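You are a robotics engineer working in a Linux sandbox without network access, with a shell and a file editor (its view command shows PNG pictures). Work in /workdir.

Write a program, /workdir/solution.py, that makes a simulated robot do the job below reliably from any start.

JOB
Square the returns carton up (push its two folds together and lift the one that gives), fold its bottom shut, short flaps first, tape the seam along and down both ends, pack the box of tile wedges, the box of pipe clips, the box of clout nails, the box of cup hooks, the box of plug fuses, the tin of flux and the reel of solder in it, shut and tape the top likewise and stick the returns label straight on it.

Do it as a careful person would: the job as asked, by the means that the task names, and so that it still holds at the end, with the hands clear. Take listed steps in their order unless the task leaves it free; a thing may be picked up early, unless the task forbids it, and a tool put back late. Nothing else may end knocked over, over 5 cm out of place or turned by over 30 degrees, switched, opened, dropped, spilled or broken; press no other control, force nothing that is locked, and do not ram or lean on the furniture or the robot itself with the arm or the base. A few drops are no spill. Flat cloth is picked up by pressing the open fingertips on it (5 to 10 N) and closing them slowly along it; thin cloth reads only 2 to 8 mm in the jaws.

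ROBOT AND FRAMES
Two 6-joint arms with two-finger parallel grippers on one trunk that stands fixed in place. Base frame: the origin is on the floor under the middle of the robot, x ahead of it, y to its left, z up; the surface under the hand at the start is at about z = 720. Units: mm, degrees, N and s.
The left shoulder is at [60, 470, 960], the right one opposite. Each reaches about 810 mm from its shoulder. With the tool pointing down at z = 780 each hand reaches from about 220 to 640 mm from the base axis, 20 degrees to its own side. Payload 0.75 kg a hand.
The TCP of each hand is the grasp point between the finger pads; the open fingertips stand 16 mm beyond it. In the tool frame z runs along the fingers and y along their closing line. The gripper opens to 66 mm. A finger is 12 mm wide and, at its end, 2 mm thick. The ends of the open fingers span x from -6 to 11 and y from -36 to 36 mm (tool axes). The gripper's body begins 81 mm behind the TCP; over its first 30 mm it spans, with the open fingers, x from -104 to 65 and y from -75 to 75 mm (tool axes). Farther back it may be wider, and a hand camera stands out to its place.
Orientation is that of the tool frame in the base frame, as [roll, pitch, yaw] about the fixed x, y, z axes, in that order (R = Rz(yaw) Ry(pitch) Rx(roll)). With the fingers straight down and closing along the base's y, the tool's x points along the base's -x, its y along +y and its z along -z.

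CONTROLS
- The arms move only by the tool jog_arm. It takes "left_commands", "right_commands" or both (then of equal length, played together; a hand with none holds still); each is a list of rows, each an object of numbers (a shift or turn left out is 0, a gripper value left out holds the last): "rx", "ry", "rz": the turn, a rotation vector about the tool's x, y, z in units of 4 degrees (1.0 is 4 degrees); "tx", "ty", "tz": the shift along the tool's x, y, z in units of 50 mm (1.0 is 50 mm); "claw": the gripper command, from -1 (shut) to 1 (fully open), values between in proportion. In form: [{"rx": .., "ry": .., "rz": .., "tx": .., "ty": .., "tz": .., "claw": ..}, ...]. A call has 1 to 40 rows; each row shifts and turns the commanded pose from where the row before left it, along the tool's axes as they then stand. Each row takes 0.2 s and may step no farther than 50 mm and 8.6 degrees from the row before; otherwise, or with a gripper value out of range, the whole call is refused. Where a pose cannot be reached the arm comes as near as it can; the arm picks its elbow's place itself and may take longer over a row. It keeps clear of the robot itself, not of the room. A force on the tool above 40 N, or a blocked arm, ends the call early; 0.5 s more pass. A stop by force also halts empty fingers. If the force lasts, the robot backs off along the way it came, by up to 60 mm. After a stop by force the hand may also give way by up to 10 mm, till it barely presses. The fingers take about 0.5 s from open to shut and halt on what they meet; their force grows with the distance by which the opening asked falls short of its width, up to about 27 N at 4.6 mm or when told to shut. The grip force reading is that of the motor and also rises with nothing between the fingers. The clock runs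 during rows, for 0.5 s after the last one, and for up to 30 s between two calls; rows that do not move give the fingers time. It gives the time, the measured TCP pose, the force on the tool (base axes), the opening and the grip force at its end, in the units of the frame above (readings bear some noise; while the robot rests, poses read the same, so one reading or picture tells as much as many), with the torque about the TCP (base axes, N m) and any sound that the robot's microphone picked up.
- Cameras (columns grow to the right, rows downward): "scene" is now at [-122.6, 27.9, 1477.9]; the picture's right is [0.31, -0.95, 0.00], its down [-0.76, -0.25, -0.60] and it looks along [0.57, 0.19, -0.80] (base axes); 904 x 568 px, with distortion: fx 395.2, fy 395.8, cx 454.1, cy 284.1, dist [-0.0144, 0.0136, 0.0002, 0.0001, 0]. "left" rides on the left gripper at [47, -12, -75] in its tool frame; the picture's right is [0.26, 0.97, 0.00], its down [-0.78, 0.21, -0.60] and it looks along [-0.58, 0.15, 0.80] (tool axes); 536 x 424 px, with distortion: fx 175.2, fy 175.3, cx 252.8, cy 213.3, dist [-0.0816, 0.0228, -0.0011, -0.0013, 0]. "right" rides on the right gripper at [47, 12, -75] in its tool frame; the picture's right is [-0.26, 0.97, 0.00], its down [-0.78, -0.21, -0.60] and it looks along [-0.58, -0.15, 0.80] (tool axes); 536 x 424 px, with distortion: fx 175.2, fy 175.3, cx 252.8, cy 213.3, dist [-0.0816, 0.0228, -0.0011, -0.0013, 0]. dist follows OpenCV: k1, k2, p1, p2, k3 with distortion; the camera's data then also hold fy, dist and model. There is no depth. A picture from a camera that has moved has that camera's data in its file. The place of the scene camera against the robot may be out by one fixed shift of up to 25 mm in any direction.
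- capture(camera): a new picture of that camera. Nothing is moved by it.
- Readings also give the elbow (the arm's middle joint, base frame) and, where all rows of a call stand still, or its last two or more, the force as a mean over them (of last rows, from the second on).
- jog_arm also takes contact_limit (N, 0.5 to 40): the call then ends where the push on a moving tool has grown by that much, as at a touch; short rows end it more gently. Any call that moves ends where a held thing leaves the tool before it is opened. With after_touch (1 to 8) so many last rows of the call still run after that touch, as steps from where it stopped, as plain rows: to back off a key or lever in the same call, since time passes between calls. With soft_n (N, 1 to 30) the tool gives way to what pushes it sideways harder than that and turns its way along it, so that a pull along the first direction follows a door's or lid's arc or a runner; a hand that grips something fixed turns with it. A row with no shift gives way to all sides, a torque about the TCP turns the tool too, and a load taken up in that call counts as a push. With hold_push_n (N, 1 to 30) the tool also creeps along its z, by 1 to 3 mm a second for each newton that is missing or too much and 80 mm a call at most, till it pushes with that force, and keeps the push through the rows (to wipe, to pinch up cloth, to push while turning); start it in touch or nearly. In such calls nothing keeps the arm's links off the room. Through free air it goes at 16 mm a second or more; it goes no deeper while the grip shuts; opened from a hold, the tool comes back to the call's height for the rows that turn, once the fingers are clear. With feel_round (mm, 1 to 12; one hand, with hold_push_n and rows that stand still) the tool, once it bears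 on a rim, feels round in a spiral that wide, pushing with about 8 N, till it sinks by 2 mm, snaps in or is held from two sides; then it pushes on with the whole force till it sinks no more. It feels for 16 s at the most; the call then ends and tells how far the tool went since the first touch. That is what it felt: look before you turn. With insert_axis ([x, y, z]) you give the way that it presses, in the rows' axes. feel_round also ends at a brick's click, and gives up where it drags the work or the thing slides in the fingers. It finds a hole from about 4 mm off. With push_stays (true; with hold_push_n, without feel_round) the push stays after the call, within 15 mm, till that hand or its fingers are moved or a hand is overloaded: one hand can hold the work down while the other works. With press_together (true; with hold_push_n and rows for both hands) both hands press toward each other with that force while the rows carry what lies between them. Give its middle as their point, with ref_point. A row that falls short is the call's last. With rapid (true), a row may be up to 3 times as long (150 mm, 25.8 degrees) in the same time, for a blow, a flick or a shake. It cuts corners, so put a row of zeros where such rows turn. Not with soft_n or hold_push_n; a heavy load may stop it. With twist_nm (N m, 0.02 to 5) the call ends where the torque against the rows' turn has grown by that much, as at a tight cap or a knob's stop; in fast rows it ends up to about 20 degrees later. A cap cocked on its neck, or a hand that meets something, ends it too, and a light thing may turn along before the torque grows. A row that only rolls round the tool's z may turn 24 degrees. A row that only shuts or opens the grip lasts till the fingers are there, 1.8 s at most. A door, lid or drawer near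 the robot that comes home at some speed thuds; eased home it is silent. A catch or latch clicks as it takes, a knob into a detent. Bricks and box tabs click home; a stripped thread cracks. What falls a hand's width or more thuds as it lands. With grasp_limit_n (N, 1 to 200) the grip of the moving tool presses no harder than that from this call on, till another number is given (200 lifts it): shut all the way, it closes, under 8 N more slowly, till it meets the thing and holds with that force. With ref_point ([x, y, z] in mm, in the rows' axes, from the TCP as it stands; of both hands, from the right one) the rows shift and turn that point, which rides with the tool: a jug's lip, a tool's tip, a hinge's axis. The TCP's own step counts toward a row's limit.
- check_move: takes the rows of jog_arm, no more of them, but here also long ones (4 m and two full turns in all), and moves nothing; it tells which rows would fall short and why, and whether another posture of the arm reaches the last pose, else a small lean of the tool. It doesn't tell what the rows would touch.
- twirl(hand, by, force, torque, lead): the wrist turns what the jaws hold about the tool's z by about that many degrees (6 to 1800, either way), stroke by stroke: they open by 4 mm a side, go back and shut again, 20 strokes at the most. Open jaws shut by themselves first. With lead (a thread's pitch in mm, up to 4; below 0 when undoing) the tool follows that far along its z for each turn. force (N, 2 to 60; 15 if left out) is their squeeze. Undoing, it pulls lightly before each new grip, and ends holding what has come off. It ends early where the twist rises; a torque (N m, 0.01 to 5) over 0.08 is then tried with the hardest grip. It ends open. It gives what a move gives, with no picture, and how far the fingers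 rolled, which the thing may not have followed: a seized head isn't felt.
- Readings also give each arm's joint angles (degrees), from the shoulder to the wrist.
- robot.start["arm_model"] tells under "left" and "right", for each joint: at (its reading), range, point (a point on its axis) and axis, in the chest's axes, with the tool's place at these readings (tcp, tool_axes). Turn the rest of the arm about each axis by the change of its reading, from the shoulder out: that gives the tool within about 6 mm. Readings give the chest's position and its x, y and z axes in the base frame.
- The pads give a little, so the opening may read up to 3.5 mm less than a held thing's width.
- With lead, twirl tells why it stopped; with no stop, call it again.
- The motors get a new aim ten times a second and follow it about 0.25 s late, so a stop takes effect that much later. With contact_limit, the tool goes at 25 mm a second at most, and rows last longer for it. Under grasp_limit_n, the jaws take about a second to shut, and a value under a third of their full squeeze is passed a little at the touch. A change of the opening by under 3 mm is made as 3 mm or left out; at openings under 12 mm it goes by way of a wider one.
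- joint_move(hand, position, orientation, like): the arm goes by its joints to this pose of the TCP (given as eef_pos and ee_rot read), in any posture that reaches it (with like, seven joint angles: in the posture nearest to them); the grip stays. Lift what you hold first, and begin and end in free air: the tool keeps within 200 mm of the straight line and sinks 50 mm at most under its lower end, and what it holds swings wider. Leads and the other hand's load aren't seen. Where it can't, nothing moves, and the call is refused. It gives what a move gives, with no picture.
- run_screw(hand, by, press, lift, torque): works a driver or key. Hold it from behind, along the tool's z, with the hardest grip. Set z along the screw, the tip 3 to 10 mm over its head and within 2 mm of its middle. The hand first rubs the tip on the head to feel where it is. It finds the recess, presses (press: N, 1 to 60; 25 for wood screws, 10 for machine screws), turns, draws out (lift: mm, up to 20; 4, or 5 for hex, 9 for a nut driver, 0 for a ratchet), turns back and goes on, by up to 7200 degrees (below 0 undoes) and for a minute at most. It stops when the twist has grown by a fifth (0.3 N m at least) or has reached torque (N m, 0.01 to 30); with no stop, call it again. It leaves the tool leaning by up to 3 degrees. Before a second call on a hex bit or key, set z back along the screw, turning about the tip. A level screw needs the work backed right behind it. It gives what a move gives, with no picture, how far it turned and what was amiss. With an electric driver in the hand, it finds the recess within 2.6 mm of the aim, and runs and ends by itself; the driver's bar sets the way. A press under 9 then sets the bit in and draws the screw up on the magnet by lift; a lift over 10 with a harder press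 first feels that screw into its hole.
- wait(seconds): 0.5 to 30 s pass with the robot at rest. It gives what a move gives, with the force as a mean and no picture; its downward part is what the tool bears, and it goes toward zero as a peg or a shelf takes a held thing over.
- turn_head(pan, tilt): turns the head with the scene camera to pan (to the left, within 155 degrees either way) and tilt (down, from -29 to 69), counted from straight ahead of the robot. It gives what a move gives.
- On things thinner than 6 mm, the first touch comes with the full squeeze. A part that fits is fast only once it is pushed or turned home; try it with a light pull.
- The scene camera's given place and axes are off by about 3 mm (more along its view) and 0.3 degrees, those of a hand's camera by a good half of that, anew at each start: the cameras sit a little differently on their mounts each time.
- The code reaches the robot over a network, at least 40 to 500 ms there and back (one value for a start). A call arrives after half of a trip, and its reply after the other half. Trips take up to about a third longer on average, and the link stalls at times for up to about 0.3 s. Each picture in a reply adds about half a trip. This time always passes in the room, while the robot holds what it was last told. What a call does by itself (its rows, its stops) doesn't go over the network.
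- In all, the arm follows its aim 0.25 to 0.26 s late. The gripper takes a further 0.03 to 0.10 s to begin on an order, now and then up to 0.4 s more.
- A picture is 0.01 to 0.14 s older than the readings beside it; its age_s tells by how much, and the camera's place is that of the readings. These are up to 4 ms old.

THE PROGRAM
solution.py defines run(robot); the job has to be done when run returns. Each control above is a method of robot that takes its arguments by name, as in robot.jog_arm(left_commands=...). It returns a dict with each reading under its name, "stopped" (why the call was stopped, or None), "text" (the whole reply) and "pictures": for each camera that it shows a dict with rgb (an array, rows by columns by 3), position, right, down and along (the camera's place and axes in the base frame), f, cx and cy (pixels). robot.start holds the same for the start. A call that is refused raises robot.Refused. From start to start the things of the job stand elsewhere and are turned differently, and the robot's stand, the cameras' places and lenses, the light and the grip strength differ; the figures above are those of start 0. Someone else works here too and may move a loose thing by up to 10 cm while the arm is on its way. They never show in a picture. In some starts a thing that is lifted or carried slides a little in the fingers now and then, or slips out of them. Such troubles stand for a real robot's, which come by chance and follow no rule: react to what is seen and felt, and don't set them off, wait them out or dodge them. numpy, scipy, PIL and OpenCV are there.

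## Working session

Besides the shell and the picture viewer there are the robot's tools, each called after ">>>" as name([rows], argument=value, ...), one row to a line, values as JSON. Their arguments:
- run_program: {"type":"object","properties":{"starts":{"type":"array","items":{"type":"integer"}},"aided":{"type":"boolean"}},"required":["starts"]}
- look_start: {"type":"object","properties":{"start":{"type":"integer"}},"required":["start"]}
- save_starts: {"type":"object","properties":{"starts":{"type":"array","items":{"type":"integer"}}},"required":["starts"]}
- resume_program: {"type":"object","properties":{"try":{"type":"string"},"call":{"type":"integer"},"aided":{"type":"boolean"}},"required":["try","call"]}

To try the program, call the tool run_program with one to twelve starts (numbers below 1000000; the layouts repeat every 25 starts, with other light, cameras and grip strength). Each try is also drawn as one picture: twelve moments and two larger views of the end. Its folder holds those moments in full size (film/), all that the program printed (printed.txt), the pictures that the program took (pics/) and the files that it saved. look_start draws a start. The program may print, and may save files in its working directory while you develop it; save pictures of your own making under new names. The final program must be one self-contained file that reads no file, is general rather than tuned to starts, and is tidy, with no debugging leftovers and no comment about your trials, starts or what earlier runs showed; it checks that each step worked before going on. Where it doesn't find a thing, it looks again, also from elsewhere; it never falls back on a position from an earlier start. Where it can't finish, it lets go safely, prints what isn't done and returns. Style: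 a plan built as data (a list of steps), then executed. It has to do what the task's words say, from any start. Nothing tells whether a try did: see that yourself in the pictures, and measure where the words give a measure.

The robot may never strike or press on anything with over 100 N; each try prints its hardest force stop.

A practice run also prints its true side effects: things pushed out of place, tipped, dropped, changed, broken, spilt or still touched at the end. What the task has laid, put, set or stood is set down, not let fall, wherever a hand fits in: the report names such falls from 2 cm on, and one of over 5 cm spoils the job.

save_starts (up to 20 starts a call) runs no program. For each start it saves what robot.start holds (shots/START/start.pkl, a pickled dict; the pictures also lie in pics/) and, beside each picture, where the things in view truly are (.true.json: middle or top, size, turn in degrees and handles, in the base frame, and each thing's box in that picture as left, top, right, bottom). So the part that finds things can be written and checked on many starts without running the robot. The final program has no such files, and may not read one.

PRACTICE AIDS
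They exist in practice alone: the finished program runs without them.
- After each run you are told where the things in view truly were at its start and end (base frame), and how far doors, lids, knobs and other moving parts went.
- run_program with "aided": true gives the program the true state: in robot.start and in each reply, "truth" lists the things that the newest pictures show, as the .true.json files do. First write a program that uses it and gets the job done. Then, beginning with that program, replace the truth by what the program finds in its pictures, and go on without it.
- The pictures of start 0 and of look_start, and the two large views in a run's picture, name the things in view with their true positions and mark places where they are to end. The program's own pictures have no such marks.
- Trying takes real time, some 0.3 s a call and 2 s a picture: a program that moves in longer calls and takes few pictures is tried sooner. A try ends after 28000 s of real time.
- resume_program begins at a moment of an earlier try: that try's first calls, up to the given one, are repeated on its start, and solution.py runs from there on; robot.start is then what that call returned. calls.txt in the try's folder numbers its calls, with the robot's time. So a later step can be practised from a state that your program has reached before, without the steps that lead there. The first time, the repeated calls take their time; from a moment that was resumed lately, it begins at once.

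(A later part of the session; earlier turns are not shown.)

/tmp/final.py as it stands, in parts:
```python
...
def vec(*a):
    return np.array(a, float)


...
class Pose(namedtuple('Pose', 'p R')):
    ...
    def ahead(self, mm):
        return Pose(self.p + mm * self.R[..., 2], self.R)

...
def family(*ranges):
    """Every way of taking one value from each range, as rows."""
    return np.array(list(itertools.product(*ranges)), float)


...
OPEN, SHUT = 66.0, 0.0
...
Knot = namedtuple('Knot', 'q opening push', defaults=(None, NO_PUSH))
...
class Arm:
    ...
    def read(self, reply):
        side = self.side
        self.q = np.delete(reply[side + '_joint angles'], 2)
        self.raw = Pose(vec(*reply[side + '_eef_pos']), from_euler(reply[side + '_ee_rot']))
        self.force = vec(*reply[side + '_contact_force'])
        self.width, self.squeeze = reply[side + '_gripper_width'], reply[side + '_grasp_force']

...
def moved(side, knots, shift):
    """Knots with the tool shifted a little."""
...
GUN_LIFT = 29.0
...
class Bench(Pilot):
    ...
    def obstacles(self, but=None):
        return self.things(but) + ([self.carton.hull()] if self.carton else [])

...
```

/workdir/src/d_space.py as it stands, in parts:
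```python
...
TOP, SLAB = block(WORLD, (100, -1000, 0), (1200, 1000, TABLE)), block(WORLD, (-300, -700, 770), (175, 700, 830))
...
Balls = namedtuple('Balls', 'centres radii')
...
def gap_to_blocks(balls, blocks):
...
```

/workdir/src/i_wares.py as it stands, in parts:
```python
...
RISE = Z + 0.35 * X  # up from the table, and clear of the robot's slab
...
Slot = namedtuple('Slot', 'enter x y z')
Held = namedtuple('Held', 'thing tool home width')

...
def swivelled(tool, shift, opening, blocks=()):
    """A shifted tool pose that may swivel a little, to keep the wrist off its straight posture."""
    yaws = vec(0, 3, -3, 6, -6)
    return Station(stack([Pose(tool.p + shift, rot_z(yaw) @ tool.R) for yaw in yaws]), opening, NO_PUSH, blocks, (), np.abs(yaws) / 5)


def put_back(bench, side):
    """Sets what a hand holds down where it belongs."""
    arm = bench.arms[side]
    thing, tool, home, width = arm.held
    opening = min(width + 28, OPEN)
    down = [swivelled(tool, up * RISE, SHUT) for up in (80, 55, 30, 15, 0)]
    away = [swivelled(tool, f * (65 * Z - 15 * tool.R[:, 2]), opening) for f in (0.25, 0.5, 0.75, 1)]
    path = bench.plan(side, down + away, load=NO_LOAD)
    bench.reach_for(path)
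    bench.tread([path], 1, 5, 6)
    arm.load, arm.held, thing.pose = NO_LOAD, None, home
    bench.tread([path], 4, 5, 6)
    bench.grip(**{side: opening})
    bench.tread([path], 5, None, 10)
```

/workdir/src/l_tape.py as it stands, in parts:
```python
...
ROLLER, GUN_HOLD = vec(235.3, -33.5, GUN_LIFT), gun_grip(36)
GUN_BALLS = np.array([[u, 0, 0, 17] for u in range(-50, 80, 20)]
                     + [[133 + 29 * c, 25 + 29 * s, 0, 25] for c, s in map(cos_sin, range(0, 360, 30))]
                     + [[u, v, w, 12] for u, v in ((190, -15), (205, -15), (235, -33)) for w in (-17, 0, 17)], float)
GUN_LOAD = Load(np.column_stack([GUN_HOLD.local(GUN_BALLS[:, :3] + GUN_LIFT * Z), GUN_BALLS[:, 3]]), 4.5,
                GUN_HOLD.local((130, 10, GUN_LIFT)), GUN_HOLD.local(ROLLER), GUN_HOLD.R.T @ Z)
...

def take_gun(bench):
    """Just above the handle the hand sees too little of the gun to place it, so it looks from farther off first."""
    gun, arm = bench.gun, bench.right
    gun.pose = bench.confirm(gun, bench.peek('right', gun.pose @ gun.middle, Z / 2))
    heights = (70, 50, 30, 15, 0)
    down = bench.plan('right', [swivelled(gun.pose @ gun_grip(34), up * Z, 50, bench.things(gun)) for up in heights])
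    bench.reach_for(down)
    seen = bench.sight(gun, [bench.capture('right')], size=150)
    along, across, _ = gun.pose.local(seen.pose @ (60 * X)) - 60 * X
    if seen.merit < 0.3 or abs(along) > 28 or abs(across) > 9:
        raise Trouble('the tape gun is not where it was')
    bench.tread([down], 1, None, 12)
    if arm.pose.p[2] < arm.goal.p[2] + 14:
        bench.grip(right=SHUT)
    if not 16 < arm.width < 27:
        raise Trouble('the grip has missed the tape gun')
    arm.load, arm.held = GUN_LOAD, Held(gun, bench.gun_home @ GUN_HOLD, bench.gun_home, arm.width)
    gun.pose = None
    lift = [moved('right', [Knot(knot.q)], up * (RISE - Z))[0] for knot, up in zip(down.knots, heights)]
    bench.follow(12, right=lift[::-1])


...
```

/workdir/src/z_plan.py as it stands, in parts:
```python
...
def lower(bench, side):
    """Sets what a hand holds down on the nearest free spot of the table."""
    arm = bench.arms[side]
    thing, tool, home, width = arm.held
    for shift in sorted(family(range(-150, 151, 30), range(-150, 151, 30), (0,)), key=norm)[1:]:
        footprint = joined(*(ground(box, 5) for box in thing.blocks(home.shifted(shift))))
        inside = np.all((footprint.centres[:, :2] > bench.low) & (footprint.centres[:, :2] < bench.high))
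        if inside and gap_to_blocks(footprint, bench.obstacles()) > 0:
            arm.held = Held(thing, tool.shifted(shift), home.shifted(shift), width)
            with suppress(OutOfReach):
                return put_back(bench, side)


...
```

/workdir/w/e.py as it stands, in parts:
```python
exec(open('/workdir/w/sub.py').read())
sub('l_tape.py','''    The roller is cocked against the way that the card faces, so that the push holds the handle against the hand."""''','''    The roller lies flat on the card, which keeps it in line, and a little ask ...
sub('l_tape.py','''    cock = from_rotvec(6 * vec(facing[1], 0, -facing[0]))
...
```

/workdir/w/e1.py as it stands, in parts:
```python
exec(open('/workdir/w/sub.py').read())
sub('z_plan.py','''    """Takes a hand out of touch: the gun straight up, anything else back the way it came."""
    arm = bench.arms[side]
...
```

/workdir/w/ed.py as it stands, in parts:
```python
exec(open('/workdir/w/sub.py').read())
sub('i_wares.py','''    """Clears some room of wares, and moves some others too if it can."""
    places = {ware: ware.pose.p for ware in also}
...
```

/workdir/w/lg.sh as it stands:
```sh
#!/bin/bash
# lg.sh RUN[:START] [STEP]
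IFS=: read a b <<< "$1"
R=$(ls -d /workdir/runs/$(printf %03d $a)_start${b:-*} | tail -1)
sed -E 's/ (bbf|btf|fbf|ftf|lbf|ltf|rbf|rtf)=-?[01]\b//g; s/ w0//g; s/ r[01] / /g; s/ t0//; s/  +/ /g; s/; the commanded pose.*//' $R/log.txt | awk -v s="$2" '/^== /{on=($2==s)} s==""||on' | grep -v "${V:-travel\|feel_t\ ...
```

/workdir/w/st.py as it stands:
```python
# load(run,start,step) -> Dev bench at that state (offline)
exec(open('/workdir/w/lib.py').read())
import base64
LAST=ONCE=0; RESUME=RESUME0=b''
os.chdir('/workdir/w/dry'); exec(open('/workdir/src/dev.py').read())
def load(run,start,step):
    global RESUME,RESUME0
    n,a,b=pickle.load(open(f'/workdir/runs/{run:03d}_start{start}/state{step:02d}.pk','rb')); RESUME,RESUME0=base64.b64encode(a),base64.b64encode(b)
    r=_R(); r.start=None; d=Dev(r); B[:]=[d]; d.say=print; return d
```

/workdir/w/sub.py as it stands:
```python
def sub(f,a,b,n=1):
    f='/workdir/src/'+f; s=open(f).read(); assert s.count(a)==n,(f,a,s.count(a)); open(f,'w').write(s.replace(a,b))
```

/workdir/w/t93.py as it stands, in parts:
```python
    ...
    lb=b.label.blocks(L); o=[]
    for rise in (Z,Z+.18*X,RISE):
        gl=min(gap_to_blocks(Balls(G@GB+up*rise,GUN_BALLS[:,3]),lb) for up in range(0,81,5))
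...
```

```bash
cd /workdir; cat > w/e2.py <<'EOF'
exec(open('/workdir/w/sub.py').read())
sub('i_wares.py',"Held = namedtuple('Held', 'thing tool home width')","Held = namedtuple('Held', 'thing tool home width rise', defaults=(RISE,))")
sub('i_wares.py',"    thing, tool, home, width = arm.held\n","    thing, tool, home, width, rise = arm.held\n")
sub('i_wares.py',"swivelled(tool, up * RISE, SHUT)","swivelled(tool, up * rise, SHUT)")
sub('z_plan.py',"    thing, tool, home, width = arm.held\n","    thing, tool, home, width, _ = arm.held\n")
sub('l_tape.py','''def take_gun(bench):
''','''def gun_rise(bench, pose):
    """The slant at which the gun leaves a pose on the table, clear of the robot's slab behind it and of things ahead."""
    rises = family((0, 0.18, 0.35), (-0.4, -0.2, 0, 0.2), (1,))
    lifted = pose @ (GUN_BALLS[:, :3] + GUN_LIFT * Z) + (vec(40, 60, 80)[:, None, None] * rises)[:, :, None]
    gaps = gap_to_blocks(Balls(lifted, GUN_BALLS[:, 3]), [SLAB, *bench.obstacles(bench.gun)]).min(0)
    return rises[(np.minimum(gaps, 35) - 5 * np.abs(rises - RISE).sum(1)).argmax()]


def take_gun(bench):
''')
sub('l_tape.py','''    arm.load, arm.held = GUN_LOAD, Held(gun, bench.gun_home @ GUN_HOLD, bench.gun_home, arm.width)
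    gun.pose = None
    lift = [moved('right', [Knot(knot.q)], up * (RISE - Z))[0] for knot, up in zip(down.knots, heights)]
''','''    home, rise = bench.gun_home, gun_rise(bench, gun.pose)
    arm.load, arm.held, gun.pose = GUN_LOAD, Held(gun, home @ GUN_HOLD, home, arm.width, gun_rise(bench, home)), None
    lift = [moved('right', [Knot(knot.q)], up * (rise - Z))[0] for knot, up in zip(down.knots, heights)]
''')
EOF
python3 w/e2.py; python3 - <<'EOF'
s=open('/workdir/w/t93.py').read()
s=s.replace("    for rise in (Z,Z+.18*X,RISE):","    b.unexplored=[]; b.label.pose=L; rr=gun_rise(b,G); o.append(str(rr))\n    for rise in (rr,RISE):")
open('/workdir/w/t93.py','w').write(s)
EOF
python3 w/t93.py; V=zzz W=200 w/lg.sh 113:216 7; grep -n "def turn_over" -B75 -A40 src/k_flaps.py
```

```text
 0 [ 367. -447.] 18 [ 708. -230.] -9 [0.35 0.   1.  ] |  100  100  100 |  100  100  100
 1 [ 332. -548.] 23 [ 676. -369.] -27 [0.35 0.   1.  ] |   73  100  100 |   73  100  100
 2 [ 316. -454.] 5 [ 713. -268.] 29 [0.35 0.   1.  ] |  100  100   67 |  100  100   67
 3 [ 381. -527.] 18 [ 716. -377.] -3 [0.35 0.   1.  ] |   56  100  100 |   56  100  100
 4 [ 341. -420.] 27 [ 677. -321.] 35 [0. 0. 1.] |   35  100  100 |   15  100  100
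 5 [ 375. -518.] 8 [ 695. -368.] -8 [0.35 0.   1.  ] |   77  100  100 |   77  100  100
 6 [ 330. -462.] 10 [ 640. -264.] 7 [0.35 0.   1.  ] |   97  100  100 |   97  100  100
 7 [ 332. -548.] 5 [ 615. -395.] 0 [0.35 0.   1.  ] |   54  100  100 |   54  100  100
 8 [ 297. -515.] -10 [ 670. -415.] 8 [0.35 0.   1.  ] |  100   58   52 |  100   58   52
 9 [ 364. -442.] -1 [ 714. -248.] 10 [0.35 0.   1.  ] |  100  100  100 |  100  100  100
10 [ 347. -524.] 15 [ 668. -308.] -3 [0.35 0.   1.  ] |  100  100  100 |  100  100  100
11 [ 332. -448.] 5 [ 615. -295.] 0 [0.35 0.   1.  ] |   54  100  100 |   54  100  100
12 [ 351. -348.] -7 [ 693. -279.] 35 [0.35 0.   1.  ] |   76  100  100 |   76  100  100
13 [ 383. -553.] -4 [ 622. -388.] -1 [0.35 0.   1.  ] |   53  100  100 |   53  100  100
14 [ 298. -480.] 9 [ 632. -312.] -16 [0.35 0.   1.  ] |  100   59   53 |  100   59   53
15 [ 386. -567.] 1 [ 666. -359.] 15 [0.35 0.   1.  ] |  100  100  100 |  100  100  100
16 [ 510. -443.] -5 [ 688. -267.] -9 [0.35 0.   1.  ] |   50  100  100 |   50  100  100
17 [ 456. -504.] 3 [ 654. -297.] 5 [0.35 0.   1.  ] |  100  100  100 |  100  100  100
18 [ 382. -398.] 5 [ 665. -245.] 0 [0.35 0.   1.  ] |   54  100  100 |   54  100  100
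19 [ 250. -430.] 15 [ 582. -363.] 3 [0.18 0.   1.  ] |   17   13   14 |    5   15   14
20 [ 449. -459.] 10 [ 712. -249.] 3 [0.35 0.   1.  ] |   83  100  100 |   83  100  100
21 [ 373. -347.] -12 [ 711. -259.] 13 [0.35 0.   1.  ] |   85  100  100 |   85  100  100
22 [ 332. -448.] 5 [ 615. -295.] 0 [0.35 0.   1.  ] |   54  100  100 |   54  100  100
23 [ 334. -396.] 2 [ 638. -261.] 1 [0.35 0.   1.  ] |   60  100  100 |   60  100  100
24 [ 257. -521.] 2 [ 548. -317.] 32 [0.35 0.   1.  ] |  100   20   19 |  100   20   19
== 7 turn the carton over n=315 t=980 cpu=72
316 travel R 317,-472,1053 e 0,3,1 F 3,0,2 w66
 [317s] C 442,3,856 y160 t90 bbf=90 btf=2 bw=92 lbf=90 rbf=93
 carton 414,-79,161 -> 414,-79,161 q0.89
318 travel L 459,51,830 e -1,-1,-1 F -4,2,2
319 grip L 461,50,831 e 1,-2,1 F -4,2,2 w66
320 travel R 368,-209,829 e 0,2,1 F 2,0,2 w66
322 turn_over L 474,112,933 e 3,2,-2 F 3,11,0 w66 R 365,-69,938 e -2,2,-2 F -6,-11,-3 w66
 TROUBLE stopped in row 19 (right hand): the force on the tool passed its limit at 40 N (the readings are from after the stop)
323 turn_over L 480,117,829 e 0,0,0 F 2,1,1 w66 R 372,-62,830 e 0,0,0 F -1,-3,3 w66
324 turn_over L 490,135,821 e 2,-4,11 r2 F -6,2,2 w66 R 354,-95,819 e 2,3,7 F 1,3,-3 w66
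325 travel L 312,466,1055 e -1,0,3 r2 F 2,0,0 w66
327 travel R 319,-476,1057 e 1,-1,5 F 0,0,-3 w66
 [329s] C 469,101,772 y-30 t90
 carton 419,20,150 -> 431,23,151 q0.91
109-    fits = [bench.sight_carton(view, shape=shape) for shape in family((0, SPRUNG), (0, SPRUNG))]
110-    seen = max(fits, key=lambda f: (max(f.shape) < 75, f.weight))
111-    carton.pose = seen.pose
112-    carton.folds.update({flap: SPRUNG * (fold > 35) for flap, fold in zip(LONG, seen.shape)})
113-
114-
115-def fold_bottom(bench):
116-    """The empty carton needs a finger behind it while the first long flap is pushed."""
117-    carton = bench.carton
118-    if carton.folds[NEAR]:
119-        sight_flaps(bench)
120-    keep_site(bench, 0)
121-    if not carton.folds[NEAR]:
122-        bench.retreat(*fold_short_flaps(bench, TUCKED))
123-        carton.folds.update(dict.fromkeys(SHORT, 90))
124-        check_unmoved(bench, bench.look())
125-    backing = bench.plan('right', flap_stations(carton, RIGHT, [(0, 30, gap, 0) for gap in (45, 22, -1)], bench.things()))
126-    bench.reach_for(backing)
127-    bench.tread([backing], 1, None, 6)
128-    fold_long_flaps(bench, (0,), backing.knots[::-1])
129-
130-
131-def hold_far_flap(bench):
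132-    """Folds the top's short flaps, and pins the carton by the far one where the fingertips stick. Returns their way out."""
133-    carton, along = bench.carton, -35
134-    if carton.folds[NEAR]:
135-        far = bench.plan('right', flap_stations(carton, FAR, folding(FAR, HELD), bench.things(), along, sweep(carton, LEFT)), turn=15)
136-        bench.reach_for(far)
137-        bench.tread([far], 1, None, 6)
138-        check_folded(bench, 'right', FAR, HELD)
139-    else:
140-        near, far = fold_short_flaps(bench, HELD, along, sweep(carton, LEFT))
141-        bench.retreat(near)
142-    bench.follow(6, right=[Knot(bench.right.q, None, -18 * Z)])
143-    way_out = slack(far.knots[-1:])
144-    for shift in ((0, 0, 35), (-5, 10, 25), (-5, 10, 30), (0, 10, 30)):
145-        way_out += moved('right', way_out[-1:], carton.pose.R @ shift)
146-    return way_out
147-
148-
149-def fold_top(bench):
150-    """Over the wares only the near short flap can be tucked in; the far one is held down till a long flap covers it.
151-
152-    That flap is pushed close to the hold, or the carton would swing round it."""
153-    carton = bench.carton
154-    if carton.folds[NEAR]:
155-        sight_flaps(bench)
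156-    keep_site(bench, 2)
157-    way_out = [] if carton.folds[LEFT] or carton.folds[RIGHT] else hold_far_flap(bench)
158-    fold_long_flaps(bench, (-45, -30, -15, 0), way_out)
159-
160-
161-def check_flaps(bench):
162-    sight_flaps(bench)
163-    if not all(bench.carton.folds.values()):
164-        raise Trouble('a long flap has not kept its fold')
165-
166-
167-# ---------------------------------------------------------------- moving the carton between both hands
168-
169-def squeezing_paths(bench, blocks, height, start, way, force):
170-    """Open fingertips press on both long walls and take the axes between them from a start along a way."""
171-    hull = bench.carton.hull()
172-    moments = [(start, 35, 0), (start, 10, 0), *((axes, 0, force) for axes in (start, *way)), (way[-1], 10, 0), (way[-1], 35, 0)]
173-    slopes, rolls = family(range(-50, 51, 10), (0, 180)).T
174-
175-    def stations(s):
176-        R = np.array([rot_x(s * slope) @ frame(-s * Y, y=X) @ rot_z(roll) for slope, roll in zip(slopes, rolls)])
177-        return [Station(axes @ tips_at((0, s * (HALF_WIDTH + 2 + gap), 0), R), OPEN, -s * push * axes.R[:, 1], blocks + [TOP],
178-                        [Block(axes.ahead(hull.half[2] - height), hull.half)], np.abs(slopes) / 60)
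179-                for axes, gap, push in moments]
180-
181-    return bench.plan_both(stations(-1), stations(1), turn=26 if len(way) > 4 else None)
182-
183-
184:def turn_over(bench):
185-    """Turns the carton upright between both hands. Even if they are stopped while setting it down, they leave sideways."""
186-    carton, site, height = bench.carton, work_sites(bench)[1], 105
187-
188-    def paths_for(blocks):
189-        start, end = carton.pose.shifted(height * Z), site.shifted((carton.top - height) * Z)
190-        plans = []
191-        for sense in (1, -1):
192-            way = [start.shifted(up * Z) for up in (40, 80)]
193-            way += [carton.pose.toward(site, angle / 180) @ Pose(215 * Z, rot_y(sense * angle)) for angle in range(0, 181, 15)]
194-            way += [end @ Pose(up * Z, rot_y(180)) for up in (90, 50, 15, -2)]
195-            with suppress(OutOfReach):
196-                plans.append(squeezing_paths(bench, blocks, height, start, way, 12))
197-        if not plans:
198-            raise OutOfReach('the hands cannot turn the carton over')
199-        return min(plans, key=lambda paths: sum(path.cost for path in paths))
200-
201-    if carton.top == UPRIGHT:
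202-        return keep_site(bench, 1)
203-    bench.review()
204-    make_room(bench, ground(Carton(site, UPRIGHT).body(), 15))
205-    paths = with_room(bench, paths_for)
206-    bench.reach_for(*paths)
207-    bench.tread(paths, 1, -6, 10, 4)
208-    bench.carton = Carton(site, UPRIGHT)
209-    bench.reserved = joined(ground(bench.carton.body(), 35), *(ground(box, 45) for box in bench.gun.blocks()))
210-    with suppress(Trouble):
211-        bench.tread(paths, -6, -1, 8, 4)
212-    bench.left.trail, bench.right.trail = [], []
213-    bench.tread(paths, -1, None, 10, 4)
214-
215-
216-def draw(bench, goal):
217-    """Draws the open carton along its seam, with the fingertips inside its far wall."""
218-    start = bench.carton.pose
219-    leans, tilts, rolls = family(range(25, 51, 5), range(-24, 25, 8), (0, 180)).T
220-    R = np.array([rot_x(tilt) @ rot_y(lean) @ PLUMB @ rot_z(roll) for lean, tilt, roll in zip(leans, tilts, rolls)])
221-    way = [(-85, 215, 0), (-85, 150, 0), (-98, 86, 0), (-114, 86, 6)]
222-    stations = []
223-    for pose, (x, z, force) in zip([start] * 4 + [goal] * 4, way + way[::-1]):
224-        there = Carton(pose, UPRIGHT)
```

```bash
cd /workdir; for r in runs/11[123]_start*; do echo "$(basename $r) $(awk '/^== /{on=($2==7)} on' $r/log.txt | grep "turn_over\|TROUBLE" | sed -E 's/ r[0-9]+ / /g; s/ w[0-9]+//g; s/turn_over//; s/TROUBLE stopped in (row [0-9]+).*/\1/' | cut -c1-110| tr '\n' '|')"; done | cut -c1-330; grep -n "BOTTOM_UP\|UPRIGHT" src/e_carton.py | head
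```

```text
111_start176 222  L 392,105,810 e 0,-1,3 F 4,-2,-3 R 296,-151,811 e -2,2,-1 F 2,4,-3|
111_start177 219  L 393,107,801 e 0,0,-1 F 1,0,-2 R 297,-153,810 e -1,0,-2 F 2,2,-4|
111_start178 330  L 393,105,811 e 1,0,4 F 3,-2,-3 R 298,-151,811 e 0,2,-1 F 3,2,-3|
111_start179 244  L 395,107,804 e 2,1,2 F 2,-1,-1 R 297,-154,813 e -1,-1,0 F 2,2,-3|
111_start180 212  L 406,110,807 e -1,-1,0 F 4,-1,-4 R 306,-145,811 e 0,0,-1 F 3,2,-3|
111_start181 202  L 391,107,799 e -2,0,-3 F 1,0,-2 R 300,-152,815 e 1,1,2 F 1,2,-2|
111_start182 214  L 394,104,808 e 1,-1,1 F 3,-2,-3 R 299,-150,814 e 0,3,2 F 2,2,-3|
111_start183 230  L 413,112,809 e 0,-1,1 F 3,-2,-4 R 309,-141,810 e -1,1,-2 F 3,2,-2|
111_start184 181  L 392,106,807 e 0,1,-1 F 3,-2,-4 R 298,-150,813 e 0,3,0 F 2,2,-3|
111_start185 
111_start191    row 5|245  L 481,117,828 e 0,0,0 F 0,0,0 R 374,-64,829 e 0,0,0 F 0,0,0|261  L 486,131,815 e -3,-8,5 F -4,0,6 R 351,-98,810 e 0,1,-2 F 3,3,-4|
111_start199 
112_start185 
112_start191 209  L 471,113,933 e 1,2,-2 F 3,12,0 R 366,-69,941 e -1,2,0 F -7,-12,-4|   row 20|210  L 476,115,827 e 0,0,0 F 4,0,-1 R 373,-64,831 e 0,0,0 F -3,-4,4|211  L 489,135,821 e 2,-4,11 F -5,2,2 R 354,-95,820 e 3,4,8 F 3,3,-2|
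112_start199 292  L 381,74,933 e 0,1,-2 F 8,6,-4 R 308,-121,937 e -2,2,0 F -2,-6,-4|293  L 386,83,804 e 1,0,2 F 0,0,1 R 309,-130,811 e 2,0,-2 F 3,2,-3|294  L 392,108,801 e -1,1,-1 F 3,-2,-1 R 299,-153,810 e 0,0,-2 F 3,2,-3|
112_start213 291  L 381,73,933 e 1,-1,-2 F 7,9,-5 R 311,-125,937 e 2,-2,0 F -4,-12,-3|292  L 384,81,808 e 0,-1,1 F 4,-3,-3 R 307,-129,812 e 0,0,0 F 2,2,-4|293  L 392,105,807 e 0,-1,0 F 4,-3,-4 R 299,-153,811 e 0,0,-2 F 3,1,-3|
112_start215 229  L 430,95,933 e -1,0,-2 F 2,15,0 R 341,-96,941 e 0,-1,1 F -6,-13,-4|230  L 432,101,805 e -3,-2,-3 F 6,-3,-4 R 335,-99,817 e -3,2,4 F 2,3,-4|231  L 443,125,807 e -3,0,0 F -2,2,0 R 326,-122,816 e -2,1,3 F 2,2,-3|
112_start217 239  L 415,85,938 e 0,-3,3 F 3,10,0 R 330,-104,937 e -1,0,-1 F -7,-11,-3|240  L 417,94,805 e -1,-2,-2 F 5,-2,-3 R 327,-109,813 e -1,2,1 F 2,2,-3|241  L 427,118,805 e -2,-1,-2 F 4,-2,-2 R 318,-132,812 e 0,1,0 F 2,2,-3|
112_start218 192  L 443,99,933 e -1,0,-2 F 1,12,1 R 350,-90,942 e 1,-3,1 F -6,-10,-4|193  L 446,105,807 e -2,-3,0 F -3,0,1 R 348,-93,819 e 2,0,7 F 1,2,-1|194  L 457,128,807 e -2,-2,0 F -4,1,2 R 335,-118,813 e 0,-2,0 F 3,2,-3|
112_start219 
112_start220 206  L 381,74,931 e 1,1,-4 F 8,8,-4 R 310,-122,937 e 1,1,-1 F -2,-11,-4|207  L 387,82,806 e 3,-1,1 F 0,1,0 R 308,-126,814 e 1,4,2 F 2,2,-3|208  L 392,106,806 e 0,0,-1 F 4,-2,-4 R 299,-150,815 e 0,3,2 F 2,1,-3|
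112_start221 204  L 384,79,934 e 3,5,-1 F 8,9,-5 R 312,-123,940 e 2,0,0 F -4,-12,-4|205  L 383,83,803 e -1,0,1 F 1,-2,1 R 305,-127,811 e -2,3,-1 F 2,3,-2|206  L 390,108,800 e -3,1,-2 F 3,-1,-3 R 298,-150,812 e 0,3,0 F 1,3,-4|
112_start222 193  L 382,73,934 e 1,-1,-1 F 9,8,-4 R 308,-123,938 e -1,1,0 F -4,-10,-4|194  L 384,81,802 e -1,-2,0 F 1,-1,0 R 309,-129,815 e 2,1,3 F 1,1,-3|195  L 392,105,800 e -1,-1,-2 F 2,-2,-2 R 301,-152,814 e 2,1,2 F 2,2,-3|
112_start223 284  L 385,77,930 e 0,1,-5 F 9,7,-4 R 309,-119,937 e -3,1,-1 F -6,-9,-3|285  L 391,87,802 e 2,2,0 F 1,0,0 R 313,-127,812 e 3,0,0 F 2,2,-3|286  L 398,111,801 e 1,2,-1 F 2,-1,-1 R 303,-150,812 e 2,0,0 F 1,1,-3|
113_start185 214  L 380,72,936 e -1,-1,1 F 8,5,-4 R 308,-121,940 e -2,2,2 F -2,-7,-4|215  L 386,86,803 e 2,3,1 F 1,-1,1 R 307,-130,813 e 0,0,0 F 1,3,-3|216  L 390,110,798 e -3,4,-4 F 2,-1,-3 R 296,-153,812 e -2,0,0 F 2,2,-3|
113_start200 227  L 380,75,931 e -1,1,-4 F 8,8,-4 R 310,-122,939 e 1,2,1 F -2,-10,-4|228  L 383,83,806 e -1,1,-1 F 3,-2,-3 R 307,-129,812 e 0,1,-1 F 1,2,-2|229  L 392,106,807 e -1,0,-1 F 2,-2,-3 R 298,-152,812 e -1,1,0 F 1,2,-3|
113_start211 189  L 380,74,935 e -1,1,0 F 6,7,-4 R 307,-123,940 e -2,0,2 F -3,-8,-3|190  L 383,84,802 e -1,1,0 F 0,0,0 R 308,-131,815 e 1,-1,2 F 2,1,-3|191  L 393,106,806 e 1,0,1 F 3,-1,-4 R 300,-152,814 e 1,1,2 F 2,2,-3|
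113_start212 211  L 439,96,934 e -1,-2,-1 F 1,10,0 R 343,-89,939 e -3,1,1 F -6,-10,-4|212  L 445,108,808 e 1,2,0 F -4,2,1 R 343,-94,814 e -1,2,2 F 2,2,-3|213  L 456,131,806 e 0,2,-1 F -4,1,2 R 333,-116,814 e 1,2,2 F 2,2,-4|
113_start214 214  L 381,75,934 e 0,2,-1 F 7,9,-4 R 311,-124,940 e 1,-1,-1 F -4,-11,-4|215  L 385,81,810 e 1,-1,3 F 3,-2,-3 R 307,-130,813 e 0,0,1 F 2,2,-4|216  L 393,105,809 e 0,-1,1 F 3,-1,-3 R 298,-153,812 e 0,0,0 F 1,2,-3|
113_start216 322  L 474,112,933 e 3,2,-2 F 3,11,0 R 365,-69,938 e -2,2,-2 F -6,-11,-3|   row 19|323  L 480,117,829 e 0,0,0 F 2,1,1 R 372,-62,830 e 0,0,0 F -1,-3,3|324  L 490,135,821 e 2,-4,11 F -6,2,2 R 354,-95,819 e 2,3,7 F 1,3,-3|
113_start217 191  L 415,88,939 e -1,-1,4 F 4,9,-1 R 328,-102,939 e -4,2,1 F -6,-10,-4|192  L 421,98,806 e 0,0,1 F -2,1,3 R 330,-109,813 e 1,0,0 F 1,3,-3|193  L 429,120,804 e -1,0,-1 F -4,1,2 R 319,-132,813 e 0,0,0 F 2,2,-4|
113_start219 232  L 383,74,932 e 2,1,-3 F 8,9,-4 R 308,-123,938 e -1,0,0 F -3,-10,-3|233  L 384,82,803 e 0,-1,1 F 0,-2,1 R 308,-130,813 e 1,0,0 F 2,3,-3|234  L 392,107,801 e -1,0,-1 F 2,-1,-1 R 299,-151,813 e 1,2,1 F 2,3,-3|
113_start224 254  L 383,72,932 e 2,-1,-3 F 8,7,-5 R 311,-123,938 e 2,0,0 F -3,-8,-4|255  L 383,81,802 e -1,-2,0 F 0,0,2 R 309,-129,812 e 2,1,0 F 3,3,-3|256  L 392,104,802 e -1,-2,0 F 2,-1,-1 R 299,-152,812 e 1,1,0 F 3,2,-2|
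113_start243 192  L 442,100,933 e -1,1,-2 F 6,11,0 R 348,-87,943 e -1,0,2 F -5,-11,-3|193  L 448,107,807 e 2,0,-1 F -3,1,1 R 344,-91,819 e -1,3,6 F 1,2,-2|194  L 458,129,808 e 0,0,0 F -5,2,1 R 334,-116,814 e 0,0,2 F 2,2,-3|
113_start245 189  L 380,75,933 e -1,1,-2 F 8,6,-4 R 305,-122,936 e -4,2,-2 F -4,-8,-4|190  L 384,81,807 e 0,-2,2 F 0,-1,1 R 307,-129,812 e 0,1,-1 F 2,3,-2|191  L 391,105,808 e -1,-1,1 F 3,-2,-3 R 298,-152,812 e 0,1,-1 F 2,2,-4|
113_start248 225  L 384,75,932 e -1,0,-3 F 7,6,-3 R 312,-121,938 e 0,0,0 F -3,-9,-4|226  L 392,86,803 e 3,1,1 F 2,-1,1 R 309,-124,814 e -1,3,2 F 2,2,-3|227  L 398,110,800 e 0,2,-2 F 3,-2,-2 R 300,-149,813 e -1,2,1 F 2,2,-4|
6:BOTTOM_UP, UPRIGHT = 189.0, 105.0
```

```bash
cd /workdir; cat w/t91.py; for s in 216 243 211; do python3 w/t91.py 113 $s 2>&1 | tail -12; done
```

```text
exec(open('/workdir/w/st.py').read())
b=load(int(sys.argv[1]),int(sys.argv[2]),7)
for a in b.arms.values(): a.aim=REST.copy()
b.review=lambda *a:None; b.reach_for=lambda *p:None
def tread(paths,*a):
    print([ (p.side,round(p.cost,2),round(p.room)) for p in paths])
    for ks in zip(*[p.knots for p in paths]):
        o=[]
        for p,k in zip(paths,ks):
            B_=b.balls(p.side,k.q,k.opening); P=b.arms[p.side].true_pose(k.q)
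            o.append(f"{I_(P.p)} z{I_(P.R[:,2]*10)} q{I_(k.q)} top{gap_to_blocks(B_,[TOP]):.0f} th{gap_to_blocks(B_,b.things()):.0f}")
        print(' | '.join(o))
b.tread=tread
turn_over(b)
462,73,935 z-4,-9,0 q25,54,67,86,92,-45 top100 th100 | 372,-116,935 z4,9,0 q36,23,135,154,71,-96 top100 th100
464,81,935 z-4,-9,0 q25,54,66,85,93,-60 top100 th100 | 371,-107,935 z4,9,0 q38,23,134,157,70,-112 top100 th100
466,88,935 z-5,-9,0 q24,55,66,84,95,-75 top100 th100 | 370,-98,935 z5,9,0 q40,23,133,160,69,-128 top100 th100
468,96,935 z-5,-9,0 q23,55,65,83,96,-89 top100 th100 | 369,-89,935 z5,9,0 q42,24,132,163,68,-144 top100 th100
470,103,935 z-5,-9,0 q22,56,64,83,97,-104 top100 th100 | 369,-81,938 z4,9,-2 q43,18,130,157,52,-153 top100 th100
472,111,935 z-5,-9,0 q22,56,63,82,99,-119 top100 th100 | 367,-71,940 z5,8,-3 q47,13,127,160,32,-167 top100 th100
472,110,897 z-5,-9,-2 q22,56,63,73,94,-120 top100 th100 | 368,-70,902 z4,8,-5 q47,16,123,154,23,-161 top100 th100
471,110,859 z-5,-8,-3 q23,56,64,65,87,-120 top100 th73 | 368,-70,862 z4,8,-5 q47,23,124,161,29,-168 top100 th100
471,109,827 z-4,-8,-5 q25,56,64,57,81,-119 top100 th57 | 369,-68,829 z4,7,-6 q48,26,119,152,18,-159 top100 th100
471,109,810 z-4,-8,-5 q25,58,64,58,80,-120 top72 th41 | 369,-68,812 z4,7,-6 q48,29,119,156,20,-163 top74 th100
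476,117,810 z-4,-8,-5 q24,58,63,57,81,-121 top72 th39 | 364,-77,812 z4,7,-6 q48,28,121,157,21,-165 top74 th100
488,139,810 z-4,-8,-5 q21,59,62,56,83,-121 top72 th38 | 351,-99,812 z4,7,-6 q47,25,127,158,24,-167 top74 th100
435,71,935 z-4,-9,0 q24,48,79,95,87,-51 top100 th100 | 353,-122,935 z4,9,0 q35,21,139,152,73,-96 top100 th100
437,77,935 z-4,-9,0 q24,48,79,94,88,-66 top100 th100 | 352,-115,935 z4,9,0 q37,21,138,154,72,-111 top100 th100
438,82,935 z-4,-9,0 q23,48,78,93,89,-81 top100 th100 | 351,-109,935 z4,9,0 q39,22,138,157,72,-127 top100 th100
440,88,935 z-4,-9,0 q22,49,78,92,91,-96 top100 th100 | 350,-102,935 z4,9,0 q40,22,137,159,71,-143 top100 th100
441,93,935 z-4,-9,0 q22,49,77,92,92,-110 top100 th100 | 350,-95,938 z4,9,-2 q40,15,135,153,54,-151 top100 th100
442,99,935 z-4,-9,0 q21,49,77,91,93,-125 top100 th100 | 349,-88,940 z4,8,-3 q44,10,132,154,35,-162 top100 th100
442,99,894 z-4,-9,0 q21,54,75,91,93,-129 top100 th100 | 349,-87,902 z4,8,-5 q45,13,129,148,26,-157 top100 th100
442,99,857 z-4,-9,-2 q22,55,75,83,86,-129 top100 th87 | 349,-87,862 z4,8,-5 q45,20,130,156,32,-165 top100 th100
442,98,824 z-4,-8,-3 q23,54,76,76,79,-128 top70 th77 | 350,-85,829 z3,7,-6 q46,23,125,148,21,-157 top100 th100
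442,98,807 z-4,-8,-3 q23,57,75,76,78,-130 top53 th67 | 350,-85,812 z3,7,-6 q46,26,125,152,23,-162 top74 th100
447,107,807 z-4,-8,-3 q22,57,75,76,79,-130 top53 th64 | 345,-94,812 z3,7,-6 q46,25,127,152,25,-163 top74 th100
458,129,807 z-4,-8,-3 q19,57,74,74,81,-130 top53 th47 | 334,-117,812 z3,7,-6 q45,23,133,153,28,-165 top74 th100
392,57,935 z-3,-9,0 q29,41,94,98,82,-63 top100 th100 | 326,-143,935 z3,9,0 q33,20,143,145,77,-94 top100 th100
390,60,935 z-3,-9,0 q29,41,95,97,83,-79 top100 th100 | 323,-139,935 z3,9,0 q34,20,143,147,77,-109 top100 th100
388,63,935 z-3,-9,0 q29,40,95,97,83,-94 top100 th100 | 319,-135,935 z3,9,0 q35,20,143,149,77,-125 top100 th100
385,67,935 z-3,-9,0 q29,40,96,97,84,-109 top100 th100 | 316,-131,935 z3,9,0 q37,20,144,151,77,-140 top100 th100
383,70,935 z-3,-9,0 q28,40,97,96,84,-125 top100 th100 | 312,-127,935 z3,9,0 q38,20,144,153,76,-156 top100 th100
381,74,935 z-3,-9,0 q28,39,98,96,85,-140 top100 th100 | 309,-123,938 z3,9,-2 q40,11,144,151,59,-165 top100 th100
381,74,894 z-3,-9,0 q28,45,96,96,85,-145 top100 th100 | 309,-123,899 z3,9,-3 q41,13,142,149,49,-164 top100 th100
381,74,854 z-3,-9,0 q28,51,94,97,86,-148 top69 th52 | 310,-122,862 z3,8,-5 q43,16,139,147,39,-162 top100 th100
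381,74,819 z-3,-9,0 q28,57,91,97,86,-151 top34 th35 | 310,-120,829 z3,7,-6 q45,18,135,142,28,-156 top100 th100
381,74,802 z-3,-9,0 q28,60,90,97,86,-152 top17 th20 | 310,-120,812 z3,7,-6 q45,22,135,146,30,-161 top74 th100
384,83,802 z-3,-9,0 q27,59,90,96,87,-152 top17 th21 | 307,-130,812 z3,7,-6 q44,21,137,146,31,-162 top74 th100
393,106,805 z-3,-9,-2 q24,53,94,88,80,-149 top34 th15 | 298,-153,812 z3,7,-6 q41,19,141,145,34,-164 top74 th100
```

```bash
cd /workdir; sed -i 's/for up in (90, 50, 15, -2)\]/for up in (90, 50, 20, 5)]/' src/k_flaps.py; cat src/[a-z]_*.py > solution.py; python3 -c "
import ast;ast.parse(open('solution.py').read())"; python3 -m pyflakes solution.py 2>/dev/null | head; wc solution.py; head -30 solution.py; mkdir -p old/src_run114; cp src/*.py old/src_run114/
```

```text
  2917  18363 141609 solution.py
import copy
import itertools
import math
import re
from collections import namedtuple
from contextlib import suppress
from functools import cached_property, partial

import cv2
import numpy as np
from scipy import ndimage, optimize, sparse
from scipy.spatial import distance

# ---------------------------------------------------------------- geometry

X, Y, Z = np.eye(3)
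TABLE = 720.0


class Trouble(Exception):
    """A step did not work out."""


class OutOfReach(Trouble):
    """An arm cannot follow a path."""


def vec(*a):
    return np.array(a, float)
```

>>> run_program(starts=[269,254,266,250,251,252,253,255,256,257,258,259])

```text
start 269: the program ran to its end; ended at 1141 s after 385 calls; force stops 1, the hardest at 40 N; side effects: none; picture: runs/114_start269/film.png
truly, at the start (base frame, mm): returns carton middle [273.0, -42.0, 722.0], turned -73.0 degrees; box of tile wedges middle [490.0, 272.0, 738.0], turned 170.0 degrees; returns carton inside top [230.0, -54.0, 808.0], turned -73.0 degrees; box of pipe clips middle [220.0, 203.0, 737.0], turned -92.0 degrees; box of clout nails middle [401.0, 255.0, 736.0], turned -85.0 degrees; box of cup hooks middle [316.0, 245.0, 734.0], turned 49.0 degrees; box of plug fuses middle [342.0, 160.0, 731.0], turned 13.0 degrees; tin of flux middle [307.0, 339.0, 737.0], turned 105.0 degrees; reel of solder middle [560.0, 60.0, 734.0], turned -144.0 degrees; returns label middle [582.0, -363.0, 795.0], turned -87.0 degrees; returns carton front top flap middle [363.0, -15.0, 722.0], turned to 0.0 degrees (shut 90.0, open 0.0); returns carton left top flap middle [349.0, 18.0, 729.0], turned to 0.0 degrees (shut 90.0, open 0.0); returns carton left wall middle [263.0, -8.0, 729.0], turned to 2.0 degrees (shut 90.0, open 0.0); returns carton back top flap middle [412.0, -177.0, 732.0], turned to 0.0 degrees (shut 90.0, open 0.0); returns carton back wall middle [322.0, -204.0, 732.0], turned to 178.0 degrees (shut 90.0, open 0.0); returns carton left bottom flap middle [177.0, -34.0, 729.0], turned to 0.0 degrees (shut 90.0, open 0.0)
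truly, at the end (base frame, mm): returns carton middle [452.0, -7.0, 772.0], turned -36.0 degrees; box of pipe clips middle [478.0, -88.0, 744.0], turned -38.0 degrees; box of plug fuses middle [431.0, -137.0, 774.0], turned -35.0 degrees; tin of flux middle [378.0, -114.0, 774.0], turned 101.0 degrees; reel of solder middle [427.0, -48.0, 767.0], turned -116.0 degrees; returns label middle [582.0, -363.0, 795.0], turned -87.0 degrees; red tape gun middle [344.0, -386.0, 749.0], turned 14.0 degrees; returns carton back top flap middle [350.0, -148.0, 866.0], turned to -0.0 degrees (shut 90.0, open 0.0); returns carton back wall middle [350.0, -148.0, 772.0], turned to 90.3 degrees (shut 90.0, open 0.0); label feeder middle [608.0, -362.0, 757.0], turned -87.0 degrees; returns carton right top flap middle [465.0, -125.0, 827.0], turned to 79.0 degrees (shut 90.0, open 0.0)
truly, parts that move: returns carton front top flap turns from 90 (shut) to 0 (open) degrees: 0 at the start, 0 to 14 on the way, 14 at the end; returns carton left top flap turns from 90 (shut) to 0 (open) degrees: 0 at the start, 0 to 137.4 on the way, 83.4 at the end; returns carton left wall turns from 90 (shut) to 0 (open) degrees: 2 at the start, 2 to 135 on the way, 88.2 at the end; returns carton back top flap turns from 90 (shut) to 0 (open) degrees: 0 at the start, -1.8 to 1.9 on the way, -0 at the end; returns carton back wall turns from 90 (shut) to 0 (open) degrees: 178 at the start, 45 to 178 on the way, 90.3 at the end; returns carton left bottom flap turns from 90 (shut) to 0 (open) degrees: 0 at the start, 0 to 148.5 on the way, 89.7 at the end; returns carton back bottom flap turns from 90 (shut) to 0 (open) degrees: 0 at the start, -3.4 to 90.3 on the way, 90 at the end; returns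 carton front bottom flap turns from 90 (shut) to 0 (open) degrees: 0 at the start, -1.5 to 90.3 on the way, 90 at the end
pack the box of pipe clips: the grip has missed the box of pipe clips
fold the top shut: stopped in row 33 (left hand): the force on the tool passed its limit at 40 N (the readings are from after the stop); the commanded pose is now the measured one
fold the top shut: the carton does not look as it should
fold the top shut: the carton does not look as it should
fold the top shut: the carton does not look as it should
fold the top shut: the carton does not look as it should
Not done: fold the top shut; tape the top; stick the label on; press the label down; leave the tape gun in its place

start 254: the program ran to its end; ended at 1362 s after 444 calls; force stops 0; side effects: none; picture: runs/114_start254/film.png
truly, at the start (base frame, mm): returns carton middle [417.0, 23.0, 722.0], turned -87.0 degrees; box of tile wedges middle [434.0, 237.0, 738.0], turned 15.0 degrees; returns carton inside top [372.0, 20.0, 808.0], turned -87.0 degrees; box of pipe clips middle [242.0, 204.0, 737.0], turned -85.0 degrees; box of clout nails middle [574.0, 207.0, 736.0], turned -58.0 degrees; box of cup hooks middle [289.0, 371.0, 734.0], turned -17.0 degrees; box of plug fuses middle [609.0, 60.0, 731.0], turned 175.0 degrees; tin of flux middle [596.0, 372.0, 737.0], turned -129.0 degrees; reel of solder middle [403.0, 365.0, 734.0], turned 169.0 degrees; returns label middle [677.0, -321.0, 795.0], turned -55.0 degrees; returns carton back bottom flap middle [332.0, -152.0, 732.0], turned to 0.0 degrees (shut 90.0, open 0.0); returns carton back wall middle [426.0, -147.0, 732.0], turned to 178.0 degrees (shut 90.0, open 0.0); returns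 carton front bottom flap middle [323.0, 18.0, 722.0], turned to 0.0 degrees (shut 90.0, open 0.0); returns carton left bottom flap middle [325.0, 53.0, 729.0], turned to 0.0 degrees (shut 90.0, open 0.0); returns carton left wall middle [415.0, 58.0, 729.0], turned to 2.0 degrees (shut 90.0, open 0.0); returns carton back top flap middle [520.0, -142.0, 732.0], turned to 0.0 degrees (shut 90.0, open 0.0)
truly, at the end (base frame, mm): returns carton middle [458.0, 21.0, 772.0], turned -28.0 degrees; reel of solder middle [441.0, -24.0, 767.0], turned 144.0 degrees; returns label middle [402.0, -89.0, 825.0], turned -117.0 degrees; red tape gun middle [420.0, -357.0, 749.0], turned 29.0 degrees; returns carton back wall middle [382.0, -136.0, 772.0], turned to 92.0 degrees (shut 90.0, open 0.0); returns carton back top flap middle [402.0, -97.0, 823.0], turned to 90.1 degrees (shut 90.0, open 0.0)
truly, parts that move: returns carton back bottom flap turns from 90 (shut) to 0 (open) degrees: 0 at the start, -6 to 90.3 on the way, 90 at the end; returns carton back wall turns from 90 (shut) to 0 (open) degrees: 178 at the start, 45 to 178 on the way, 92 at the end; returns carton front bottom flap turns from 90 (shut) to 0 (open) degrees: 0 at the start, -1.5 to 90.3 on the way, 90 at the end; returns carton left bottom flap turns from 90 (shut) to 0 (open) degrees: 0 at the start, 0 to 145.7 on the way, 89.7 at the end; returns carton left wall turns from 90 (shut) to 0 (open) degrees: 2 at the start, 2 to 135 on the way, 88 at the end; returns carton back top flap turns from 90 (shut) to 0 (open) degrees: 0 at the start, -0.8 to 90.3 on the way, 90.1 at the end; returns carton left top flap turns from 90 (shut) to 0 (open) degrees: 0 at the start, 0 to 141.2 on the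 way, 90 at the end; returns carton front top flap turns from 90 (shut) to 0 (open) degrees: 0 at the start, 0 to 90.3 on the way, 90.2 at the end
The job is done.

start 266: the program ran to its end; ended at 275 s after 89 calls; force stops 0; side effects: none; picture: runs/114_start266/film.png
truly, at the start (base frame, mm): box of tile wedges middle [465.0, 189.0, 738.0], turned 95.0 degrees; returns carton inside top [440.0, -3.0, 808.0], turned -103.0 degrees; box of pipe clips middle [465.0, 290.0, 737.0], turned 89.0 degrees; box of clout nails middle [584.0, 360.0, 736.0], turned -86.0 degrees; box of cup hooks middle [390.0, 379.0, 734.0], turned -78.0 degrees; box of plug fuses middle [669.0, 128.0, 731.0], turned 16.0 degrees; tin of flux middle [565.0, 212.0, 737.0], turned 63.0 degrees; reel of solder middle [665.0, 318.0, 734.0], turned 141.0 degrees; returns label middle [688.0, -267.0, 795.0], turned -99.0 degrees; returns carton front bottom flap middle [392.0, 8.0, 722.0], turned to 0.0 degrees (shut 90.0, open 0.0); returns carton left bottom flap middle [403.0, 41.0, 729.0], turned to 0.0 degrees (shut 90.0, open 0.0); returns carton back bottom flap middle [355.0, -158.0, 732.0], turned to 0.0 degrees (shut 90.0, open 0.0); returns carton left wall middle [491.0, 21.0, 729.0], turned to 2.0 degrees (shut 90.0, open 0.0); returns carton back wall middle [447.0, -179.0, 732.0], turned to 178.0 degrees (shut 90.0, open 0.0); returns carton front top flap middle [575.0, -33.0, 722.0], turned to 0.0 degrees (shut 90.0, open 0.0); returns carton left top flap middle [579.0, 2.0, 729.0], turned to 0.0 degrees (shut 90.0, open 0.0)
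truly, at the end (base frame, mm): returns carton middle [484.0, -13.0, 722.0], turned -103.0 degrees; box of tile wedges middle [485.0, 382.0, 738.0], turned 169.0 degrees; returns carton inside top [440.0, -3.0, 808.0], turned -103.0 degrees; box of pipe clips middle [465.0, 290.0, 737.0], turned 89.0 degrees; box of clout nails middle [584.0, 360.0, 736.0], turned -86.0 degrees; box of cup hooks middle [390.0, 379.0, 734.0], turned -78.0 degrees; box of plug fuses middle [688.0, 77.0, 731.0], turned 4.0 degrees; tin of flux middle [565.0, 212.0, 737.0], turned 63.0 degrees; reel of solder middle [665.0, 318.0, 734.0], turned 141.0 degrees; returns label middle [688.0, -267.0, 795.0], turned -99.0 degrees; returns carton right bottom flap middle [351.0, -193.0, 725.0], turned to -0.0 degrees (shut 90.0, open 0.0); returns carton right wall middle [439.0, -213.0, 725.0], turned to 2.0 degrees (shut 90.0, open 0.0); red tape gun middle [605.0, -434.0, 749.0], turned -5.0 degrees
truly, parts that move: returns carton front bottom flap turns from 90 (shut) to 0 (open) degrees: 0 at the start, 0 to 0 on the way, 0 at the end; returns carton left bottom flap turns from 90 (shut) to 0 (open) degrees: 0 at the start, 0 to 0 on the way, 0 at the end; returns carton back bottom flap turns from 90 (shut) to 0 (open) degrees: 0 at the start, 0 to 0 on the way, 0 at the end; returns carton left wall turns from 90 (shut) to 0 (open) degrees: 2 at the start, 2 to 2 on the way, 2 at the end; returns carton back wall turns from 90 (shut) to 0 (open) degrees: 178 at the start, 178 to 178 on the way, 178 at the end; returns carton front top flap turns from 90 (shut) to 0 (open) degrees: 0 at the start, 0 to 0 on the way, 0 at the end; returns carton left top flap turns from 90 (shut) to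 0 (open) degrees: 0 at the start, 0 to 0 on the way, 0 at the end; returns carton back top flap turns from 90 (shut) to 0 (open) degrees: 0 at the start, 0 to 0 on the way, 0 at the end
clear the working room: a ware cannot be moved out of the way
clear the working room: a ware cannot be moved out of the way
clear the working room: a ware cannot be moved out of the way
clear the working room: a ware cannot be moved out of the way
clear the working room: a ware cannot be moved out of the way
clear the working room: a ware cannot be moved out of the way
clear the working room: a ware cannot be moved out of the way
clear the working room: a ware cannot be moved out of the way
clear the working room: a ware cannot be moved out of the way
clear the working room: a ware cannot be moved out of the way
Not done: clear the working room; lay the flat carton where it can open; square the carton up; stand it bottom up; fold the bottom shut; tape the bottom; turn the carton over; pack the box of tile wedges; pack the box of pipe clips; pack the box of clout nails; pack the box of cup hooks; pack the box of plug fuses; pack the tin of flux; pack the reel of solder; slide the carton clear of the robot; fold the top shut; tape the top; stick the label on; press the label down; leave the tape gun in its place

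start 250: the program ran to its end; ended at 1485 s after 473 calls; force stops 0; side effects: none; picture: runs/114_start250/film.png
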